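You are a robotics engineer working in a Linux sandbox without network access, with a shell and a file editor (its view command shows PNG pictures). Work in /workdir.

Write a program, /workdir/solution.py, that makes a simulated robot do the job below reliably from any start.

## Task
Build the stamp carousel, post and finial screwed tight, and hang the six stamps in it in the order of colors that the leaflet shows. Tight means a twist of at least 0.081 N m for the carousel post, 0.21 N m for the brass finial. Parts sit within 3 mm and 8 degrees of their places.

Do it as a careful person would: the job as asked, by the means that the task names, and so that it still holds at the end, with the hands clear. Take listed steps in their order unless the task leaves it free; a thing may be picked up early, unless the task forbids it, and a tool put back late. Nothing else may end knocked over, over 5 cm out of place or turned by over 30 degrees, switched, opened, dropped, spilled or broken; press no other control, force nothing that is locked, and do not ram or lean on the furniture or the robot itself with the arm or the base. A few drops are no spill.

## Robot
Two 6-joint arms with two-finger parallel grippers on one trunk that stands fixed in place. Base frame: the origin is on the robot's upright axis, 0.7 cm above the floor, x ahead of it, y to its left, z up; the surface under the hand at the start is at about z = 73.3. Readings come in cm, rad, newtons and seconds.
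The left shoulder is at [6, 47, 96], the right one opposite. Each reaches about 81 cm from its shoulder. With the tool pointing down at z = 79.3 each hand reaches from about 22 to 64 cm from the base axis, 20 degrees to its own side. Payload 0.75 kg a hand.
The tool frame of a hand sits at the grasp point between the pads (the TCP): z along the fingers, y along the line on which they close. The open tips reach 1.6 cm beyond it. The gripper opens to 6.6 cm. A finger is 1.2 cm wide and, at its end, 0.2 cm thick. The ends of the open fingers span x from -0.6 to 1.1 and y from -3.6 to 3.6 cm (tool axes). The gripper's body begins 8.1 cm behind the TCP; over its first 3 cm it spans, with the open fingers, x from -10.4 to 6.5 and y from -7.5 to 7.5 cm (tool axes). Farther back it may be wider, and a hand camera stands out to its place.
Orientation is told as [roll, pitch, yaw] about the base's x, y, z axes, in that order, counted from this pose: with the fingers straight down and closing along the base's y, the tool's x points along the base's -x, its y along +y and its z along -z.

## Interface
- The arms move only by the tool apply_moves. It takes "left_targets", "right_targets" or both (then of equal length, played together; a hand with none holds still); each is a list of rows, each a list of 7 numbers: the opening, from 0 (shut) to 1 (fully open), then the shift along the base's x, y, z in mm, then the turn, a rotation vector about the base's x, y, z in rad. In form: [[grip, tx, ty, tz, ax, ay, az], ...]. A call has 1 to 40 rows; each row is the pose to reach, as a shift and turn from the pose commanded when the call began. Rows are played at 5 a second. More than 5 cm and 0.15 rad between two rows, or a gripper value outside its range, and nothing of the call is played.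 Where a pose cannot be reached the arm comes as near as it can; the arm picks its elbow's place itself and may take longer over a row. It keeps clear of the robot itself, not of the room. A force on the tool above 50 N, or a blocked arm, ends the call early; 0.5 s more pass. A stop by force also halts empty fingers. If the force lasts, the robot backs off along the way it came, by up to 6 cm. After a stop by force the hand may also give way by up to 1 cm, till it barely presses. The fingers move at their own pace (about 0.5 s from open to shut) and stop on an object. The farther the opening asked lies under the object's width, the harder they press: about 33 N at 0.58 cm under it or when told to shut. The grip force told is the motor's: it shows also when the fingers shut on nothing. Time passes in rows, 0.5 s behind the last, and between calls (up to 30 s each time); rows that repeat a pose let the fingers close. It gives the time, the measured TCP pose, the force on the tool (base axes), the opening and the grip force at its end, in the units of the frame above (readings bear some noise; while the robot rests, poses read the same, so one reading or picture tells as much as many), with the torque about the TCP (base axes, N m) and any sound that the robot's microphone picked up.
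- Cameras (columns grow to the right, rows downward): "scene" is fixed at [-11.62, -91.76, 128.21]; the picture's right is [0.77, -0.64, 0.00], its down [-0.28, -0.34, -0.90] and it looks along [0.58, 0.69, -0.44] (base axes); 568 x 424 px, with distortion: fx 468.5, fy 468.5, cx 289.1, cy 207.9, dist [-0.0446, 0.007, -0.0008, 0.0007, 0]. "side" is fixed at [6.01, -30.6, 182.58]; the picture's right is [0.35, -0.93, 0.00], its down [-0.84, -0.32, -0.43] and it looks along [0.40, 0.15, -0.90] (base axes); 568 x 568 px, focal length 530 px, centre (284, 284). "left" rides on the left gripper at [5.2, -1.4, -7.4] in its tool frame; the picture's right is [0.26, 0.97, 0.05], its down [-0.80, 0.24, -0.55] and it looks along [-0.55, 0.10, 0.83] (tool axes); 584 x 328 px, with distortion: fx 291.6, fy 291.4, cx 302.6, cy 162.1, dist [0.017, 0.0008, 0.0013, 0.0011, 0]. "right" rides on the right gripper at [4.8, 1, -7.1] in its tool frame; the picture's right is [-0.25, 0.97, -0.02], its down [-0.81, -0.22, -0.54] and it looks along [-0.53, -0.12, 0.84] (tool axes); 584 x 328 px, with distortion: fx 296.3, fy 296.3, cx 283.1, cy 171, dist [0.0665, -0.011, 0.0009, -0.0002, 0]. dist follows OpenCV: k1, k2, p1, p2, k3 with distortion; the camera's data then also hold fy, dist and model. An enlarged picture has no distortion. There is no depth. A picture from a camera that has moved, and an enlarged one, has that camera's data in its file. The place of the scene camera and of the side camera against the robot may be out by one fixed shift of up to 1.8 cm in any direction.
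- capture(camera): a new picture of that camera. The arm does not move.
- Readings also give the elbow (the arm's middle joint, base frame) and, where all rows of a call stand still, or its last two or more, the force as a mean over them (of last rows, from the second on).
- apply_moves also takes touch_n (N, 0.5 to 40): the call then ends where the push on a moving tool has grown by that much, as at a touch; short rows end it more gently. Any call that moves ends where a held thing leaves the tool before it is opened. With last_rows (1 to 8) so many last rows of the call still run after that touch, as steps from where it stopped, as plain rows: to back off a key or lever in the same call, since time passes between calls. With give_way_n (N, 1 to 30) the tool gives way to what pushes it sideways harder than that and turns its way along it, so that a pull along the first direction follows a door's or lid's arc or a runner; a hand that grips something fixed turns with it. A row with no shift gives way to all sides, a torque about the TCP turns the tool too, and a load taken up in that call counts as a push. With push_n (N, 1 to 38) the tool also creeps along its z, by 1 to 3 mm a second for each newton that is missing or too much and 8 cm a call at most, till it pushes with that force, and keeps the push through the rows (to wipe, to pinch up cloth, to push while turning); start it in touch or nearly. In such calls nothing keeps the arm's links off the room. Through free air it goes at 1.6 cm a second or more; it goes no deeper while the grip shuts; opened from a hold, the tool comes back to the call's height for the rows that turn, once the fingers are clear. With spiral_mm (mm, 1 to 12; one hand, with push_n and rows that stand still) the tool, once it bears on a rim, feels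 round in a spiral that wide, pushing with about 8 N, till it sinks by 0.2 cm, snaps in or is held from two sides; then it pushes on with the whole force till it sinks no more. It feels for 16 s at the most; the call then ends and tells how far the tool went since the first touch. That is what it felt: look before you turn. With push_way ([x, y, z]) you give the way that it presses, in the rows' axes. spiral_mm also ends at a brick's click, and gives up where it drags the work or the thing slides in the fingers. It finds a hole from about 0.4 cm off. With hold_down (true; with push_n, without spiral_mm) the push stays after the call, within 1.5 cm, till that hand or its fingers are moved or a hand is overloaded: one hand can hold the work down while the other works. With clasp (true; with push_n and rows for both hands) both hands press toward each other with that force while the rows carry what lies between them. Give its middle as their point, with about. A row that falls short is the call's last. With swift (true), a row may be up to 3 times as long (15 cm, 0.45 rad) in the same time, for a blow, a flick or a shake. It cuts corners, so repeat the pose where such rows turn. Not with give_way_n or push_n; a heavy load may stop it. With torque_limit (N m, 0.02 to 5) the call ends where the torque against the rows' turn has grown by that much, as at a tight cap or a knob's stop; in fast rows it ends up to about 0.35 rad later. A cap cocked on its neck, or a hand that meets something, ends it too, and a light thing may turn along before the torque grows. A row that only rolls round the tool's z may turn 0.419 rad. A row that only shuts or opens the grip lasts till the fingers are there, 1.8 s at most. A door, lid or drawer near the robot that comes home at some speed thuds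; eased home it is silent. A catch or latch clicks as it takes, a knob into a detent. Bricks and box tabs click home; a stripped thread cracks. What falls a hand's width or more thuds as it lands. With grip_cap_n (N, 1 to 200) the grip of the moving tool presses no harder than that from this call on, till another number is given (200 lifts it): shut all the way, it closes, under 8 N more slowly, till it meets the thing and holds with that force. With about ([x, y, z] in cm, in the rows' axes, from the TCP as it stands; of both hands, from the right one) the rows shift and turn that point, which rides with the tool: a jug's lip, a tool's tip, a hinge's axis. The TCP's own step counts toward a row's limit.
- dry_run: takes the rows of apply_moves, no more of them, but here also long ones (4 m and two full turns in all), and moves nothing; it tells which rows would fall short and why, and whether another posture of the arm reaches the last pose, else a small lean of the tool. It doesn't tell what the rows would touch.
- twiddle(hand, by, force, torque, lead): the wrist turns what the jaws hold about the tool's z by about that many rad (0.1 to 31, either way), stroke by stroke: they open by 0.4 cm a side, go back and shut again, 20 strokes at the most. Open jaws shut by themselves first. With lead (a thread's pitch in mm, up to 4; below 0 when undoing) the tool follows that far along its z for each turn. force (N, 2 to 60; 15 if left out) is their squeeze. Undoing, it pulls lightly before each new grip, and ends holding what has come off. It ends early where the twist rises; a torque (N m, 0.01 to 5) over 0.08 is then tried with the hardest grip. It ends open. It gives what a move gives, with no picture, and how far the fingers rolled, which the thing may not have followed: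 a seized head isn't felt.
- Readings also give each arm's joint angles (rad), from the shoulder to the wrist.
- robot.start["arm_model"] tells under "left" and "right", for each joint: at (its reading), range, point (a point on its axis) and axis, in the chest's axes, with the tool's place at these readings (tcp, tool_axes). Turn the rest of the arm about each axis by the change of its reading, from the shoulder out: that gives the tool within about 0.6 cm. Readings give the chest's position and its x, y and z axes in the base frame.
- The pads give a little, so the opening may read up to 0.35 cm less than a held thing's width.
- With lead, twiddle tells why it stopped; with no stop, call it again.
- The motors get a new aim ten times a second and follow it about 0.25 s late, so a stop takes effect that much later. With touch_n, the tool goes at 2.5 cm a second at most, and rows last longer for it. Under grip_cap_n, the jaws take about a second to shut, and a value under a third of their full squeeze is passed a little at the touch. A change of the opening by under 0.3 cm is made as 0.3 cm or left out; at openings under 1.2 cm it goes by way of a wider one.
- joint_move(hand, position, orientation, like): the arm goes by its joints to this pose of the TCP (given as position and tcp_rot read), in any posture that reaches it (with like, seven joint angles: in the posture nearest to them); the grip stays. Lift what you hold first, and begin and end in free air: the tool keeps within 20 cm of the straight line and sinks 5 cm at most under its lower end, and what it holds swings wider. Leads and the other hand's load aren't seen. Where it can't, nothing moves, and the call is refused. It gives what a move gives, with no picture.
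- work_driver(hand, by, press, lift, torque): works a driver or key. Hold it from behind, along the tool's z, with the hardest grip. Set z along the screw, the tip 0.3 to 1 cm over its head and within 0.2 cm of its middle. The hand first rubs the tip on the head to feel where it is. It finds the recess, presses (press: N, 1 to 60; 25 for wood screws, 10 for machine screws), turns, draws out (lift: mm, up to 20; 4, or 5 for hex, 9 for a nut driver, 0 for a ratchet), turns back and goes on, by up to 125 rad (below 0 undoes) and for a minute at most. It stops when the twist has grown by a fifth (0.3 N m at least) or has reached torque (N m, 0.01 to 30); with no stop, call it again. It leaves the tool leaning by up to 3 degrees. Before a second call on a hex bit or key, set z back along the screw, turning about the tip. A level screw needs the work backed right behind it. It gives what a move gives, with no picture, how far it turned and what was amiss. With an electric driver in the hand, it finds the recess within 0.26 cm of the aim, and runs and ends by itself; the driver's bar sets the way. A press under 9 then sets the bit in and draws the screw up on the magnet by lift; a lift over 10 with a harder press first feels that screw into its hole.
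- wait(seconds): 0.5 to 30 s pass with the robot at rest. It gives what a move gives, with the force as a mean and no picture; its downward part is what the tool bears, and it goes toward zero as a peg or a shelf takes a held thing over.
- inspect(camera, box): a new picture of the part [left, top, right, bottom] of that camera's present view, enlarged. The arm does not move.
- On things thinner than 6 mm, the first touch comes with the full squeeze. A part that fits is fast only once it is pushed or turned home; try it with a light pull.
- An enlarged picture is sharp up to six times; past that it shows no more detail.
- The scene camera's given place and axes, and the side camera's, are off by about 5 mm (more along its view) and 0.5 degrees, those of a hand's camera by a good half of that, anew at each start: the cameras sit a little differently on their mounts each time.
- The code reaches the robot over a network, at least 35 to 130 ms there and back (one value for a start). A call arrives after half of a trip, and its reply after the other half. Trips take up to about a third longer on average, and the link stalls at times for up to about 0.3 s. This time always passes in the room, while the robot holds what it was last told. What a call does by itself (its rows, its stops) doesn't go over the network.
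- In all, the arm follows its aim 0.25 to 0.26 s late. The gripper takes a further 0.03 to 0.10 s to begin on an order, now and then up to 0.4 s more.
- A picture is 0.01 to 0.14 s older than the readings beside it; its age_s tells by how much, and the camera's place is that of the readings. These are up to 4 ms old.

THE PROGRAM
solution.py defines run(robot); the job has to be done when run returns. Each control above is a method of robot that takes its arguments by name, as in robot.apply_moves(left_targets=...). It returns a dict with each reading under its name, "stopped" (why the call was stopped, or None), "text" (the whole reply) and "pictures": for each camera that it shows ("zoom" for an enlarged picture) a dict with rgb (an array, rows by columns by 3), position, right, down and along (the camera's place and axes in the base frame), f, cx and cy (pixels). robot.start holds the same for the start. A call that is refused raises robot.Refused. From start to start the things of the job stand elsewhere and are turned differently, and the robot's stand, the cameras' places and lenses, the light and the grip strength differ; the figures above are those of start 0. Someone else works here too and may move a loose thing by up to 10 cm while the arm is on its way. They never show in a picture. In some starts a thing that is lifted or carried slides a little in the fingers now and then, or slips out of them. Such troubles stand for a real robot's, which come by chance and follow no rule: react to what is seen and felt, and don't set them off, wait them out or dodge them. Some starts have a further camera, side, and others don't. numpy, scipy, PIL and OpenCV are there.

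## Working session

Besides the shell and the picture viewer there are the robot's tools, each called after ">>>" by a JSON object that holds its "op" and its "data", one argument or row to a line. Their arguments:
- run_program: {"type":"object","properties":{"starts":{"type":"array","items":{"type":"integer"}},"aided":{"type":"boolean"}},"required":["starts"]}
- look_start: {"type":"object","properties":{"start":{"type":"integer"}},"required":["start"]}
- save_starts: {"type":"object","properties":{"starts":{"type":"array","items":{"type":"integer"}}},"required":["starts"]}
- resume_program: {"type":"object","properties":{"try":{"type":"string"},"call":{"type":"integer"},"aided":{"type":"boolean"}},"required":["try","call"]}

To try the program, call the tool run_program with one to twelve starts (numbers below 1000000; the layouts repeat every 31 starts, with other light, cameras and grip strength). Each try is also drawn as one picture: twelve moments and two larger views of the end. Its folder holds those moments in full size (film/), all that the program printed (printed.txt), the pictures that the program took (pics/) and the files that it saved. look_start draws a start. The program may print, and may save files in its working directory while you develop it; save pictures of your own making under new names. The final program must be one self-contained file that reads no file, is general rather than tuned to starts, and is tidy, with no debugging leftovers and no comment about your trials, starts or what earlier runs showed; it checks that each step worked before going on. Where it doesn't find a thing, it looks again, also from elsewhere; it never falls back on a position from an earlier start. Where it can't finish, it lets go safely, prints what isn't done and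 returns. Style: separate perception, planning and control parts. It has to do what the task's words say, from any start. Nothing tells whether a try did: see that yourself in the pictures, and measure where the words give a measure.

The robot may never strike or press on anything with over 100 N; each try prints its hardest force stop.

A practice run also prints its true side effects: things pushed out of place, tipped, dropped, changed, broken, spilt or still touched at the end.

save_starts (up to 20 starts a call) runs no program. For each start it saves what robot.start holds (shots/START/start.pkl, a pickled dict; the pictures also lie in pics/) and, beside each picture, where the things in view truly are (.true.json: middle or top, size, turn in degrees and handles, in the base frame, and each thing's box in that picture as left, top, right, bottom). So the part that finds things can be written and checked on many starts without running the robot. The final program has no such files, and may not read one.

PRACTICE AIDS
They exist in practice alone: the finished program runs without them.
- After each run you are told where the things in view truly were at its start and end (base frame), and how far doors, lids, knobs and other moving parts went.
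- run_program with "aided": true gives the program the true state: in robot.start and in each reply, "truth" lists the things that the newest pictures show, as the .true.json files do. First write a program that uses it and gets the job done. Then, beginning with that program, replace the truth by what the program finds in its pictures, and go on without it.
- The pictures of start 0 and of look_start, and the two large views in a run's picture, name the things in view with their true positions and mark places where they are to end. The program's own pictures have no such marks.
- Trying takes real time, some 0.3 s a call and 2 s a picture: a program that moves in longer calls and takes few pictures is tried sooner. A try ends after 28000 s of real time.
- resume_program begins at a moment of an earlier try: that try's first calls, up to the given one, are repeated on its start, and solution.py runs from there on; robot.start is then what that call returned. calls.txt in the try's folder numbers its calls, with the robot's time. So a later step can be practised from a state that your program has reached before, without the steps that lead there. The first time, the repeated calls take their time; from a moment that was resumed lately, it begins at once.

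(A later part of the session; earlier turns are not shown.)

```bash
cd /workdir/dev && cat src/20_views.py src/25_fit.py
```

```text
# ======================================================================================
# Perception: pictures and self-calibration
# ======================================================================================

class ArmErrors:
    """What separates an arm's readings from the truth: the joints' zeros and the camera's seat."""

    SPREAD = np.r_[np.radians([0.4, 0.4, 0.4, 2.0, 1.5, 4.0]), 0.2, 0.2, 0.5, np.radians([0.25, 0.25, 0.25])]

    def __init__(self, kinematics):
        self.kinematics = kinematics
        self.values = np.zeros(12)

    @property
    def joints(self):
        return self.values[:6]

    @property
    def seat(self):
        return make_pose(self.values[6:9], rotation(self.values[9:]))


class View:
    """A picture of a hand's camera, freed of distortion, with the pose that it was taken from."""

    TONES = (20 * np.sqrt(np.arange(256) + 12.0)).astype(np.float32)

    def __init__(self, picture, errors, motors, mount, opening):
        self.focal = np.array([picture["f"], picture.get("fy", picture["f"])])
        self.centre = np.array([picture["cx"], picture["cy"]]) - 0.5
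        self.size = np.array(picture["rgb"].shape[1::-1])
        matrix = np.array([[self.focal[0], 0, self.centre[0]], [0, self.focal[1], self.centre[1]], [0, 0, 1]])
        source = cv2.initUndistortRectifyMap(matrix, np.array(picture.get("dist", np.zeros(5)), float), None,
                                             matrix, tuple(self.size), cv2.CV_32FC2)[0]
        self.rgb = cv2.remap(np.asarray(picture["rgb"], np.uint8), source, None, cv2.INTER_CUBIC,
                             borderMode=cv2.BORDER_REPLICATE)
        self.errors, self.motors, self.mount, self.opening = errors, motors, mount, opening
        self.given = inverse(errors.kinematics.forward(motors)) @ stated_pose(picture)
        self.update()

    def update(self):
        """Works the camera's and the tool's true poses out from the arm's errors as now known."""
        camera = self.errors.kinematics.forward(self.motors + self.errors.joints) @ self.given
        self.tool = camera @ inverse(self.mount)
        self.pose = camera @ self.errors.seat
        self.eye = self.pose[:3, 3]

    def project(self, points):
        local = (points - self.eye) @ self.pose[:3, :3]
        return local[..., :2] / np.maximum(local[..., 2:], 0.2) * self.focal + self.centre

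    def rays(self, pixels):
        flat = (pixels - self.centre) / self.focal
        return unit(flat @ self.pose[:3, :2].T + self.pose[:3, 2])

    def on_plane(self, pixels, point, normal=UP):
        rays = self.rays(pixels)
        return self.eye + rays * ((point - self.eye) @ normal / (rays @ normal))[..., None]

    def shows(self, point, margin=0.0):
        """Whether a point is inside the picture's frame, by a margin in cm."""
        depth, pixel = (point - self.eye) @ self.pose[:3, 2], self.project(point)
        return depth > 2 and min(*pixel, *(self.size - pixel)) > margin * self.focal[0] / depth

    def softened(self, pixels):
        """The picture with its dark tones spread out, blurred to suit steps of so many pixels."""
        return cv2.GaussianBlur(cv2.LUT(self.rgb, self.TONES), (0, 0), max(0.7, 0.5 * pixels))


def stated_pose(picture):
    axes = np.column_stack([picture["right"], picture["down"], picture["along"]])
    return make_pose(picture["position"], Rotation.from_matrix(axes).as_matrix())


def sample(image, pixels, how=cv2.INTER_LINEAR):
    """Image values at an array of pixel positions; zero outside."""
    grid = np.asarray(pixels, np.float32)
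    values = cv2.remap(image, grid.reshape(grid.shape[0], -1, 2), None, how)
    return values.reshape(grid.shape[:-1] + image.shape[2:])


def peak_offset(before, peak, after):
    """Where a parabola through three neighbouring values has its top."""
    return np.clip(0.5 * (before - after) / np.minimum(before - 2 * peak + after, -1e-9), -0.5, 0.5)


class Sheet:
    """A plane with a pixel grid on it, seen from the front: x to the right, y upward, z toward the viewer."""

    def __init__(self, point, normal, size, pixels_per_cm):
        right = unit(np.cross(UP, normal))
        self.pose = make_pose(point, np.column_stack([right, np.cross(unit(normal), right), unit(normal)]))
        self.density = pixels_per_cm
        self.size = (np.array(size) * pixels_per_cm).astype(int)

    def points(self, pixels):
        flat = (np.asarray(pixels) - self.size / 2) / self.density * [1, -1]
        return flat @ self.pose[:3, :2].T + self.pose[:3, 3]

    def grid(self):
        return self.points(np.dstack(np.meshgrid(np.arange(self.size[0]), np.arange(self.size[1]))))


class Calibration:
    """Finds both arms' errors, and the leaflet's plane, from many pictures of the leaflet's print."""

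    def __init__(self, views, errors):
        self.views, self.errors = views, errors
        self.grey = [cv2.cvtColor(view.rgb, cv2.COLOR_RGB2GRAY) for view in views]
        self.point = self.normal = self.marks = None
        self.misfit = np.inf

    def solve(self):
        tracks = self._matched_features()
        self._first_plane(*tracks)
        self._adjust(*tracks, noise=5.0)
        self._adjust(*tracks, noise=0.6)
        for _ in range(2):
            self._adjust(*self._matched_patches(), noise=0.3)
        return self

    def _matched_features(self):
        """Tracks (view, track number, pixel) of features that two pictures show on one plane."""
        sift, matcher = cv2.SIFT_create(600), cv2.BFMatcher()
        features = [sift.detectAndCompute(grey, None) for grey in self.grey]
        rows = []
        for i, j in itertools.combinations(range(len(self.views)), 2):
            if min(len(features[i][0]), len(features[j][0])) < 20:
                continue
            pairs = matcher.knnMatch(features[i][1], features[j][1], 2)
            matches = [best for best, second in pairs if best.distance < 0.75 * second.distance]
            if len(matches) < 20:
                continue
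            here = np.array([features[i][0][match.queryIdx].pt for match in matches])
            there = np.array([features[j][0][match.trainIdx].pt for match in matches])
            good = np.flatnonzero(cv2.findHomography(here, there, cv2.RANSAC, 1.5)[1])
            if len(good) >= 18:
                for k in good[::len(good) // 16]:
                    rows += [(i, len(rows) // 2, *here[k]), (j, len(rows) // 2, *there[k])]
        if len(rows) < 15 * len(self.views):
            raise Trouble("the leaflet is not in the pictures")
        rows = np.array(rows)
        return rows[:, 0].astype(int), rows[:, 1].astype(int), rows[:, 2:]

    def _first_plane(self, view_numbers, _, pixels):
        eyes = np.array([self.views[i].eye for i in view_numbers])
        rays = np.array([self.views[i].rays(pixel) for i, pixel in zip(view_numbers, pixels)])
        cross = np.cross(rays[::2], rays[1::2])
        wide = norm(cross) >= np.median(norm(cross))
        depth = np.sum(np.cross(eyes[1::2] - eyes[::2], rays[1::2]) * cross, axis=1)[wide] / norm(cross[wide]) ** 2
        self.point = np.median(eyes[::2][wide] + depth[:, None] * rays[::2][wide], axis=0)
        self.normal = unit(eyes.mean(axis=0) - self.point)

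    def _matched_patches(self):
        """Finer tracks: the pictures are laid on the plane and patches of their median are sought in each."""
        sheet = Sheet(self.point, self.normal, (56, 42), 10)
        grid = sheet.grid()
        flats = [sample(grey, view.project(grid)) for grey, view in zip(self.grey, self.views)]
        model = np.percentile(flats, 60, axis=0).astype(np.uint8)
        rows = []
        for track, (x, y) in enumerate(cv2.goodFeaturesToTrack(model, 200, 0.04, 9, blockSize=5)[:, 0].astype(int)):
            if min(x, y, *(sheet.size - [x, y])) < 14:
                continue
            for i, flat in enumerate(flats):
                match = cv2.matchTemplate(flat[y - 12:y + 13, x - 12:x + 13], model[y - 8:y + 9, x - 8:x + 9],
                                          cv2.TM_CCOEFF_NORMED)
                _, best, _, (u, v) = cv2.minMaxLoc(match)
                if best > 0.9 and 0 < u < 8 and 0 < v < 8:
                    spot = (x + u - 4 + peak_offset(*match[v, u - 1:u + 2]),
                            y + v - 4 + peak_offset(*match[v - 1:v + 2, u]))
                    rows.append((i, track, *self.views[i].project(sheet.points(spot))))
        if len(rows) < 300:
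            raise Trouble("the pictures of the leaflet do not agree")
        rows = np.array(rows)
        return rows[:, 0].astype(int), np.unique(rows[:, 1], return_inverse=True)[1], rows[:, 2:]

    def _adjust(self, view_numbers, tracks, pixels, noise):
        """Bundle adjustment: all rays of a track are to meet the plane in one point."""
        frame = Sheet(self.point, self.normal, (1, 1), 1).pose
        members = [view_numbers == i for i in range(len(self.views))]
        spread = np.r_[np.tile(ArmErrors.SPREAD, len(self.errors)), 1.0, 1.0, 20.0]

        def misfits(values):
            for errors, own in zip(self.errors, values[:-3].reshape(-1, 12)):
                errors.values = own
            self.normal = unit(frame[:3, :3] @ [values[-3], values[-2], 1.0])
            self.point = place(frame, [0, 0, values[-1]])
            hits, off = np.empty((len(tracks), 3)), np.empty((len(tracks), 2))
            for view, own in zip(self.views, members):
                view.update()
                hits[own] = view.on_plane(pixels[own], self.point, self.normal)
            self.marks = np.column_stack([np.bincount(tracks, x) for x in hits.T]) / np.bincount(tracks)[:, None]
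            for view, own in zip(self.views, members):
                off[own] = view.project(self.marks[tracks[own]]) - pixels[own]
            self.misfit = np.median(norm(off))
            off = off.ravel() / noise
            return np.r_[0.4 * np.sign(off) * np.sqrt(np.log1p(off ** 2)), values / spread]

        first = np.r_[np.concatenate([errors.values for errors in self.errors]), 0.0, 0.0, 0.0]
        misfits(least_squares(misfits, first, method="lm", x_scale=spread, max_nfev=450, ftol=1e-4).x)
        self.point = np.median(self.marks, axis=0) + 0.0
        self.point -= self.normal * ((self.point - self.marks[0]) @ self.normal)


# ======================================================================================
# Perception: fitting a shape to the edges in pictures
# ======================================================================================

def in_sight(view, points, others):
    """Which points the picture shows, clear of its border, the fingers and other things."""
    pixels = view.project(points)
    clear = ((pixels > 4) & (pixels < view.size - 5)).all(axis=1)
    to_tool = inverse(view.tool)
    hand = hand_solid(round(view.opening, 1))
    clear[clear] = ~hand.hides(place(to_tool, view.eye), place(to_tool, points[clear]), 0.12)
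    for other in others:
        if norm(np.cross(unit(points - view.eye), other.middle - view.eye)).min() < other.reach + 0.5:
            clear[clear] = ~other.hides(view.eye, points[clear], 0.08)
    return clear


class EdgeProbes:
    """Short lines across a thing's expected edges in one picture, and the edges that they meet."""

    HALF = 22

    def __init__(self, view, thing, others, count):
        starts, ends, outline = thing.shape.edges_seen(thing.own(view.eye))
        starts, ends = thing.points(starts), thing.points(ends)
        spans = view.project(ends) - view.project(starts)
        way = np.r_[0, np.cumsum(np.minimum(norm(spans), 600))]
        stations = np.interp((np.arange(count) + 0.5) / count * way[-1], way, np.arange(len(way)))
        edge = stations.astype(int)
        points = starts[edge] + (stations - edge)[:, None] * (ends - starts)[edge]
        bare = ~thing.hides(view.eye, points, -0.04)
        keep = bare & in_sight(view, points, others)
        self.share = keep.sum() / max(bare.sum(), 1)
        self.view, self.points, self.outline = view, points[keep], outline[edge[keep]]
        self.along = unit(spans[edge[keep]])
        self.across = self.along[:, ::-1] * [1, -1]
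        self.pixels = view.project(self.points)
        self.density = view.focal[0] / norm(thing.middle - view.eye)
        slopes = np.column_stack([np.sum((view.project(self.points + 0.01 * axis) - self.pixels) * self.across, axis=1)
                                  for axis in np.eye(3)]) / 0.01
        lever = self.points - thing.pose[:3, 3]
        self.jacobian = np.column_stack([slopes, np.cross(lever, slopes), np.sum(lever * slopes, axis=1)])
        self.step = self.strength = self.fine = None

    def feel(self, reach):
        """Looks for edges up to `reach` pixels to either side."""
        self.step = max(reach / self.HALF, 0.7)
        offsets = np.arange(-self.HALF - 2, self.HALF + 3) * self.step
        lines = self.pixels[:, None] + offsets[:, None] * self.across[:, None]
        image = self.view.softened(self.step)
        sideways = max(self.step, 1.5) * self.along[:, None]
        before, middle, after = (sample(image, lines + k * sideways) for k in (-1, 0, 1))
        mean = (before + middle + after) / 3
        rise = norm(mean[:, 2:] - mean[:, :-2])
        slant = norm(after - before)[:, 2:-2] * self.step / max(self.step, 1.5)
        low, top, high = rise[:, :-2], rise[:, 1:-1], rise[:, 2:]
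        contrast = np.maximum(top - 1.5 * slant, 0) * (top > low) * (top >= high)
        self.strength = (contrast ** 2 / (contrast ** 2 + 7.0 ** 2)
                         * (0.6 + 0.4 * top / np.maximum(top.max(axis=1, keepdims=True), 1e-6))).astype(np.float32)
        self.fine = (np.arange(-self.HALF, self.HALF + 1) + peak_offset(low, top, high)) * self.step


class Fit:
    """A thing's pose (and size) fitted to pictures.

    `spread` tells how far the guess may be out: three shifts and three turns in `axes`, and the size.
    `quality` is the share of the outline in sight that lies on edges, `seen` how many whole outlines are in sight.
    """

    VIEW_ERROR = 0.05

    def __init__(self, guess, views, spread, others=(), axes=np.eye(3), count=160):
        self.thing, self.views, self.others, self.count = guess.at(guess.pose), views, others, count
        self.basis = np.eye(7)
        self.basis[:3, :3] = self.basis[3:6, 3:6] = axes[:3, :3]
        self.basis *= spread
        self.moved = np.zeros(7)
        self.quality = self.seen = 0.0

    def solve(self, shares=(1.0, 0.4, 0.12, 0.04)):
        dice = np.random.default_rng(0)
        for share in shares:
            probes = [EdgeProbes(view, self.thing, self.others, self.count) for view in self.views
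                      if view.shows(self.thing.middle, -self.thing.reach)]
            probes = [own for own in probes if len(own.points) >= 8]
            if not probes:
                self.quality = self.seen = 0.0
                break
            self._improve(probes, share, dice)
        return self

    def _improve(self, probes, share, dice):
        blocks = []
        for k, own in enumerate(probes):
            block = np.zeros((len(own.points), 7 + 2 * len(probes)))
            block[:, :7] = own.jacobian @ self.basis
            block[:, 7 + 2 * k:9 + 2 * k] = own.across * own.density * self.VIEW_ERROR * (len(probes) > 1)
            own.feel(2.2 * share * np.percentile(norm(block[:, :7]), 80) + 0.1 * own.density)
            blocks.append(block)
        jacobian = np.vstack(blocks)
        strength, fine = np.vstack([own.strength for own in probes]), np.vstack([own.fine for own in probes])
        steps = np.concatenate([np.full(len(own.points), own.step) for own in probes])
        blur = np.concatenate([np.full(len(own.points), max(0.7 * own.step, 0.015 * own.density)) for own in probes])
        outline = np.concatenate([own.outline for own in probes])
        weights = np.where(outline, 0.25, 0.12)
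        prior = np.r_[self.moved, np.zeros(2 * len(probes))]
        change = np.zeros(len(prior))
        change[:7] = self._search(jacobian[:, :7] / steps[:, None], strength * weights[:, None], share, dice)
        for width in (3.0, 2.4, 1.9, 1.5, 1.2, 1.0):
            off = fine - (jacobian @ change)[:, None]
            pull = strength * np.exp(-0.5 * (off / (width * blur[:, None])) ** 2)
            trust = weights / (pull.sum(axis=1) + 0.15) / (width * blur) ** 2
            change += np.linalg.solve((jacobian.T * trust * pull.sum(axis=1)) @ jacobian + np.eye(len(prior)),
                                      jacobian.T @ (trust * np.sum(pull * off, axis=1)) - prior - change)
        hits = np.max(strength * (abs(off) < 2 * blur[:, None]), axis=1)
        self.quality = np.sum(hits * outline) / max(outline.sum(), 1)
        self.seen = sum(own.share for own in probes)
        self.moved += change[:7]
        step = self.basis @ change[:7]
        self.thing.pose = shifted(turned(self.thing.pose, step[3:6]), step[:3])
        self.thing.scale *= 1 + step[6]

    def _search(self, jacobian, strength, share, dice):
        """The change that lays most probes on edges, by ever narrower random search."""
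        best, rows = np.zeros((1, 7)), np.arange(len(strength)) * strength.shape[1]
        for size, width in ((1.0, 2.5), (0.4, 1.6), (0.15, 1.1)):
            gain = np.minimum(cv2.GaussianBlur(strength, (13, 1), width) * 2.5 * width, strength.max(axis=1)[:, None])
            gain[:, [0, -1]] = 0
            tries = np.vstack([best, best[dice.integers(len(best), size=300)] + dice.normal(0, size * share, (300, 7))])
            columns = np.clip(tries @ jacobian.T + EdgeProbes.HALF + 0.5, 0, 2 * EdgeProbes.HALF).astype(int)
            scores = 2 * gain.ravel()[rows + columns].sum(axis=1) - 0.5 * np.sum((tries + self.moved) ** 2, axis=1)
            best = tries[np.argsort(-scores)[:6]]
        return best[0]
```

```bash
cd /workdir/dev && cat src/30_leaflet.py src/40_plan.py src/42_viewpoints.py src/50_arm.py
```

```text
# ======================================================================================
# Perception: the leaflet
# ======================================================================================

def print_spot(views, guess):
    """Roughly where the pictures see small dark marks on a white ground."""
    normal, moment = 0.05 * np.eye(3), 0.05 * guess
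    for view in views:
        ground = cv2.morphologyEx(view.rgb, cv2.MORPH_CLOSE, np.ones((7, 7))).astype(float)
        low, high = ground.min(axis=2), ground.max(axis=2)
        rows, columns = np.nonzero((low > 110) & (low > 0.75 * high) & (view.rgb.max(axis=2) < 0.65 * high))
        if len(rows) > 150:
            ray = view.rays(np.array([np.median(columns), np.median(rows)]))
            across = np.eye(3) - np.outer(ray, ray)
            normal, moment = normal + across, moment + across @ view.eye
    return np.linalg.solve(normal, moment)


def laid_flat(view, grid, others=()):
    """A picture's colours on a grid of points, and where on the grid they are in sight."""
    coarse = grid[1::3, 1::3]
    clear = in_sight(view, coarse.reshape(-1, 3), others).reshape(coarse.shape[:2]).astype(np.uint8)
    clear = cv2.resize(cv2.erode(clear, np.ones((3, 3))), grid.shape[1::-1]) > 0
    return sample(view.rgb, view.project(grid)).astype(np.float32), clear


def masked_median(images, masks):
    """The median, cell by cell, of those images whose mask is set; zero where none is."""
    ranked = np.sort(np.where(masks[..., None], images, np.inf), axis=0)
    median = np.take_along_axis(ranked, (masks.sum(axis=0) // 2)[None, ..., None], axis=0)[0]
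    return np.where(np.isfinite(median), median, 0).astype(np.float32)


# ======================================================================================
# Planning: free ways for an arm
# ======================================================================================

def hand_points(kinematics, posture, opening=FULL_OPENING):
    """Points all over a hand and its forearm, for the other arm to keep away from."""
    corners = np.vstack([hand_solid(opening).corners, HAND_CAMERA.corners]).reshape(-1, 4, 3)
    pairs = (corners[:, None] + corners[:, :, None]).reshape(-1, 3) / 2
    forearm = np.linspace(*kinematics.elbow_and_wrist(posture), 10)[:, None] + box(*[(-2, 2)] * 3)
    return np.vstack([place(kinematics.forward(posture), np.unique(pairs, axis=0)), forearm.reshape(-1, 3)])


class Planner:
    """Clearances and routes for one arm with its fingers at one opening; `load` is posed in the tool frame."""

    MARGIN = 2.5
    STAND_FRONT, STAND_TOP = 14.0, 86.0

    def __init__(self, kinematics, obstacles, floor, opening=FULL_OPENING, load=None):
        self.kinematics, self.obstacles, self.floor, self.load = kinematics, obstacles, floor, load
        self.solids = (hand_solid(round(opening, 1)), HAND_CAMERA)
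        self.corners = np.vstack([solid.corners for solid in self.solids] + ([load.skin] if load else []))

    def clearance(self, posture):
        pose = self.kinematics.forward(posture)
        corners = place(pose, self.corners)
        gaps = [6.0, corners[:, 2].min() - self.floor,
                np.maximum(corners[:, 0] - self.STAND_FRONT, corners[:, 2] - self.STAND_TOP).min()]
        if len(self.obstacles):
            elbow, wrist = self.kinematics.elbow_and_wrist(posture)
            shares = np.clip((self.obstacles - elbow) @ (wrist - elbow) / self.kinematics.forearm ** 2, 0, 1)
            gaps.append(norm(self.obstacles - elbow - shares[:, None] * (wrist - elbow)).min() - 4.0)
            near = place(inverse(pose), self.obstacles)
            near = near[((near > self.corners.min(axis=0) - 4) & (near < self.corners.max(axis=0) + 4)).all(axis=1)]
            if len(near):
                gaps += [solid.distance(near).min() for solid in self.solids]
                if self.load:
                    gaps.append(self.load.shape.solid.distance(self.load.own(near)).min())
        return min(gaps)

    def allows(self, posture, margin):
        return self.kinematics.slack(posture) > 0 and self.clearance(posture) > margin

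    def route(self, start, goal):
        """The shortest of some arched ways between two postures that is free; None if none is."""
        ends = [min(self.clearance(posture) - 0.15, self.MARGIN) for posture in (start, goal)]
        ways = [self._chain([start, *rise, *fall[::-1], goal])
                for rise in self._exits(start) for fall in self._exits(goal)]
        for way in sorted(ways, key=len):
            tools = self.kinematics.forward(way)[:, :3, 3]
            needed = np.minimum(ends[0] + 0.2 * norm(tools - tools[0]), ends[1] + 0.2 * norm(tools - tools[-1]))
            order = np.argsort(np.arange(len(way)) % 7, kind="stable")
            if all(self.clearance(way[k]) >= min(needed[k], self.MARGIN) for k in order):
                return way[1:]
        return None

    def _exits(self, posture):
        """Ways to leave a posture: directly, upward, backward, or drawn in toward the shoulder."""
        pose = self.kinematics.forward(posture)
        back, inward = -pose[:3, 2], unit((self.kinematics.shoulder - pose[:3, 3]) * [1, 1, 0])
        exits = [[]]
        for shifts in ([4 * UP], [9 * UP], [15 * UP], [22 * UP], [8 * UP + 8 * inward], [7 * back, 7 * back + 12 * UP],
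                       [6 * UP, 8 * UP + 16 * inward], [12 * UP, 18 * UP + 14 * inward]):
            postures = self.kinematics.follow([shifted(pose, shift) for shift in shifts], posture)
            if self.kinematics.slack(postures).min() > -0.05:
                exits.append(list(postures))
        return exits

    def _chain(self, postures):
        chain = [postures[0]]
        for a, b in zip(postures, postures[1:]):
            chain += list(np.linspace(a, b, 2 + int(norm((b - a) * [50, 50, 35, 20, 20, 10]) / 1.5))[1:])
        return np.array(chain)


# ======================================================================================
# Planning: where to look from
# ======================================================================================

def polar_posture(arm, inward, radius, tilt):
    """A posture high over the table, swung `inward` degrees toward the other arm."""
    yaw = -OUTWARD[arm.side] * np.radians(inward)
    return arm.kinematics.solve(make_pose(arm.kinematics.shoulder + radius * heading(yaw) + 8 * UP,
                                          tool_axes(yaw, tilt)))


def rest_posture(arm):
    return polar_posture(arm, -5, 26, 0.1)


def survey_postures(arm, attempt):
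    """Postures from which the camera sees the arm's side of the table; other ones for each attempt."""
    swing, pull = ((0, 0), (11, -4), (-9, -7))[attempt % 3]
    return ([polar_posture(arm, inward + swing, 30 - pull, -0.2) for inward in (-10, 20, 50)]
            + [polar_posture(arm, inward + swing, 46 + pull, -0.25) for inward in (62, 40, 15, -10)])


def leaflet_postures(arm, spot, count, attempt=0):
    """Postures, as unlike each other as can be, from which the camera looks at a spot; in a short order."""
    dice = np.random.default_rng(attempt)
    eyes = dice.uniform([22, -8, 100], [44, 35, 120], (2000, 3)) * [1, OUTWARD[arm.side], 1]
    along = unit(spot + dice.uniform(-4, 4, eyes.shape) - eyes)
    right = unit(np.cross(UP, along))
    cameras = np.tile(np.eye(4), (len(eyes), 1, 1))
    cameras[:, :3, 3] = eyes
    cameras[:, :3, :3] = (np.dstack([right, np.cross(along, right), along])
                          @ axis_turns(2, dice.uniform(-1.6, 1.6, len(eyes))) @ rotation([-0.12, 0, 0]))
    tools = cameras @ inverse(arm.mount)
    postures = arm.kinematics.solve(tools)
    lowest = (tools[:, 2, :3] @ hand_solid(FULL_OPENING).corners.T).min(axis=1) + tools[:, 2, 3]
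    postures = postures[(arm.kinematics.slack(postures) > 0.05) & (postures[:, 4] > 0.3)
                        & (lowest > arm.kinematics.shoulder[2]) & (tools[:, 0, 3] < min(spot[0] - 14, 50))]
    chosen = [rest_posture(arm)]
    for _ in range(count):
        gaps = norm((postures[:, None] - np.array(chosen)) * [2, 1, 1, 1, 1, 1]).min(axis=1)
        chosen.append(postures[gaps.argmax()])
    for k in range(1, count):
        chosen[k:] = sorted(chosen[k:], key=lambda posture, last=chosen[k - 1]: norm(posture - last))
    return chosen[1:]


# ======================================================================================
# Control: one arm
# ======================================================================================

class Link:
    """The line to the robot; keeps the newest readings."""

    def __init__(self, robot):
        self.robot = robot
        self.readings = robot.start

    def call(self, name, **arguments):
        try:
            reply = getattr(self.robot, name)(**arguments)
        except self.robot.Refused as refusal:
            raise Trouble(f"{name} was refused: {refusal}") from refusal
        if "clock" in reply:
            self.readings = reply
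        return reply


class Arm:
    """Moves one arm in true coordinates, allowing for the sag and the friction of its joints.

    `aim` is what the motors were last told; `lead` is how far each joint's aim is into its band of friction.
    """

    SAG = np.array([0, 18.5, 9, 45, 20, 0]) / 1000          # rad for each unit of gravity's torque
    BAND = np.array([2.8, 6.5, 3, 2, 3, 3.2]) / 1000        # rad by which a moving joint trails
    LOADED_BAND = np.array([0, 9.5, 6, 9, 6, 0]) / 1000     # more of that for each unit of torque
    SOFTNESS = np.array([6, 7.1, 4, 18, 9, 50]) / 1000      # rad by which a joint gives way to 1 N m
    MAX_ROWS = 40

    def __init__(self, link, side):
        start = link.readings
        self.link, self.side = link, side
        self.kinematics = Kinematics(start["arm_model"][side], np.round(start["chest position"], 1))
        self.errors = ArmErrors(self.kinematics)
        at = np.array(start["arm_model"][side]["at"])[Kinematics.JOINTS]
        self.mount = inverse(self.kinematics.forward(at)) @ stated_pose(start["pictures"][side])
        self.grip = 1.0
        self.lead = np.zeros(6)
        self.aim = self.posture + self._give(self.posture)[0]
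        self.free_moves = 0

    def read(self, name):
        return np.array(self.link.readings[f"{self.side}_{name}"])

    @property
    def motors(self):
        return self.read("joint angles")[Kinematics.JOINTS]

    @property
    def opening(self):
        return float(self.read("gripper_width"))

    @property
    def pose(self):
        axes = Rotation.from_euler("xyz", self.read("tcp_rot")).as_matrix() @ tool_axes(0.0)
        true, read = self.kinematics.forward(np.array([self.motors + self.errors.joints, self.motors]))
        return true @ inverse(read) @ make_pose(self.read("position"), axes)

    @property
    def posture(self):
        return self.kinematics.solve(self.pose, self.motors)

    @property
    def target(self):
        """The posture that the arm would now have if it touched nothing."""
        posture = self.aim + self.errors.joints - self.lead
        return posture - self._give(posture)[0]

    def _give(self, posture):
        """Each joint's sag and its band of friction in a posture."""
        postures = posture + 1e-5 * np.eye(7, 6)
        (elbow, wrist), tool = self.kinematics.elbow_and_wrist(postures), self.kinematics.forward(postures)
        energy = (0.3 * elbow[:, 2] + 0.7 * wrist[:, 2]) / 30 + 0.15 * tool[:, 2, 2] - 0.015 * tool[:, 2, 0]
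        torque = (energy[:6] - energy[6]) / 1e-5
        return self.SAG * torque, self.BAND + self.LOADED_BAND * abs(torque)

    def _strain(self):
        """How far each joint's aim is ahead of the middle of its band, going by the motors' torques."""
        jacobian = self.kinematics.jacobian(self.posture, -UP * self.kinematics.hand)
        torques = np.r_[self.read("ft_force") / 100, self.read("moment")] @ jacobian
        return 0.3 * self._give(self.posture)[1] * np.eye(6)[1] - self.SOFTNESS * torques

    def look(self):
        return self._view(self.link.call("capture", camera=self.side)["pictures"][self.side])

    def zoom(self, box):
        return self._view(self.link.call("inspect", camera=self.side, box=[int(v) for v in box])["pictures"]["zoom"])

    def _view(self, picture):
        return View(picture, self.errors, self.motors, self.mount, self.opening)

    def _send(self, aims, **options):
        """Plays joint aims as rows. Returns why the robot ended them early, or None."""
        for first in range(0, len(aims), self.MAX_ROWS):
            chunk = aims[first:first + self.MAX_ROWS]
            start = self.kinematics.forward(self.aim)
            rows = [[self.grip, *(goal - start)[:3, 3] * 10, *rotation_vector(goal @ inverse(start))]
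                    for goal in self.kinematics.forward(chunk)]
            reply = self.link.call("apply_moves", **{f"{self.side}_targets": np.array(rows).tolist()}, **options)
            reason = reply["stopped"] or next((key for key in reply if "out of reach" in key), None)
            if reason:
                sag, band = self._give(self.posture)
                self.aim = self.posture - self.errors.joints + sag + self._strain()
                self.lead, self.free_moves = np.clip(self._strain(), -band, band), 0
                return reason
            for aim in chunk:
                band = self._give(aim)[1]
                self.aim, self.lead = aim, np.clip(self.lead + aim - self.aim, -band, band)
        return None

    def play(self, postures, **options):
        """Runs through postures, a row for each. Returns why the robot ended early, or None."""
        before, lead, aims = self.target, self.lead, [self.aim]
        for posture in postures:
            sag, band = self._give(posture)
            lead = lead + np.clip(abs(posture - before) / 0.002, 0, 1) * (band * np.sign(posture - before) - lead)
            aim, before = posture + sag + lead - self.errors.joints, posture
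            a, b = self.kinematics.forward([aims[-1], aim])
            count = int(max(norm((b - a)[:3, 3]) / 4.7, norm(rotation_vector(inverse(a) @ b)) / 0.14)) + 1
            aims += list(np.linspace(aims[-1], aim, count + 1)[1:])
        return self._send(aims[1:], **options)

    def sweep(self, postures, pace=1.0, touching=False, **options):
        """Runs through a dense chain of postures, easing in and out. Returns why it ended early, or None."""
        chain = np.vstack([self.target, postures])
        poses = self.kinematics.forward(chain)
        turns = norm(rotation_vector(poses[1:, :3, :3] @ np.swapaxes(poses[:-1, :3, :3], 1, 2)))
        steps = np.max([norm(np.diff(poses[:, :3, 3], axis=0)) / 3.0, turns / 0.115,
                        abs(np.diff(chain, axis=0)).max(axis=1) / 0.18], axis=0) / pace
        way = np.r_[0, np.cumsum(steps + 1e-9)]
        count = int(np.ceil(way[-1])) + 2
        speeds = np.minimum(1, np.minimum(np.arange(count) + 1, np.arange(count, 0, -1)) / 3)
        stations = way[-1] * np.cumsum(speeds) / speeds.sum()
        reason = self.play(np.column_stack([np.interp(stations, way, joint) for joint in chain.T]), **options)
        if not reason and not touching:
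            self.free_moves += 1
            self.aim = self.aim + (self.posture - self.target) / min(self.free_moves, 8)
        return reason

    def glide(self, goal, pace=0.5, **options):
        """Moves the tool straight to a pose. Returns why it ended early, or None."""
        poses = between(self.kinematics.forward(self.target), goal, np.linspace(0, 1, 13)[1:])
        return self.sweep(self.kinematics.follow(poses, self.target), pace, **options)

    def settle(self, goal, point=np.zeros(3), level=0.11, height=0.25, angle=0.017):
        """Corrects, with as few joints as will do, until a point of the tool frame is this near to its goal."""
        limits = np.array([level, level, height, angle, angle, 2 * angle])
        for _ in range(8):
            pose, posture = self.pose, self.posture
            error = np.r_[place(goal, point) - place(pose, point), rotation_vector(goal @ inverse(pose))] / limits
            if max(norm(error[:2]), abs(error[2]), norm(error[3:5]), abs(error[5])) < 1:
                return True
            for joints in ([0, 0, 0, 1, 1, 1], [1, 0, 1, 1, 1, 1], [1] * 6):
                jacobian = self.kinematics.jacobian(posture, point) / limits[:, None] * joints
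                step = np.linalg.solve(jacobian.T @ jacobian + 100 * np.eye(6), jacobian.T @ error)
                if norm(error - jacobian @ step) < 0.85:
                    break
            slack = self._give(posture)[1] * np.sign(step) - self.lead
            step = 0.85 * step + 0.85 * slack * np.clip(abs(step) / 0.004, 0, 1)
            if self._send(np.linspace(self.aim, self.aim + step, 4 + int(abs(step).sum() / 0.1))[1:]):
                break
        return False

    def roll(self, angle, step=0.4, **options):
        """Turns the tool about its own axis alone. Returns why it ended early, or None."""
        goal = self.aim + np.eye(6)[5] * angle * self.kinematics.mirror
        return self._send(np.linspace(self.aim, goal, 2 + int(abs(angle) / step))[1:], **options)

    def bear(self, force):
        """Leans straight down on what the tool touches, with about this many newtons; 0 eases off."""
        band = self._give(self.posture)[1]
        wanted = -force * self.SOFTNESS * self.kinematics.jacobian(self.posture, np.zeros(3))[2] / 100
        wanted[1] += np.sign(force) * band[1]
        self.lead[1:3] = np.clip(self._strain(), -band, band)[1:3]
        return self._send(np.linspace(self.aim, self.aim + (wanted - self._strain()) * [0, 1, 1, 0, 0, 0], 5)[1:])

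    def twist(self, count=1):
        """The mean of some readings of the torque against a clockwise roll."""
        moments = [self.read("moment")]
        for _ in range(count - 1):
            self.link.call("wait", seconds=0.5)
            moments.append(self.read("moment"))
        return -np.mean(moments, axis=0) @ self.pose[:3, 2]

    def set_grip(self, opening, **options):
        """Asks for an opening in cm; the arm stands still."""
        self.grip = float(np.clip(opening / FULL_OPENING, 0, 1))
        return self._send([self.aim] * 3, **options)
```

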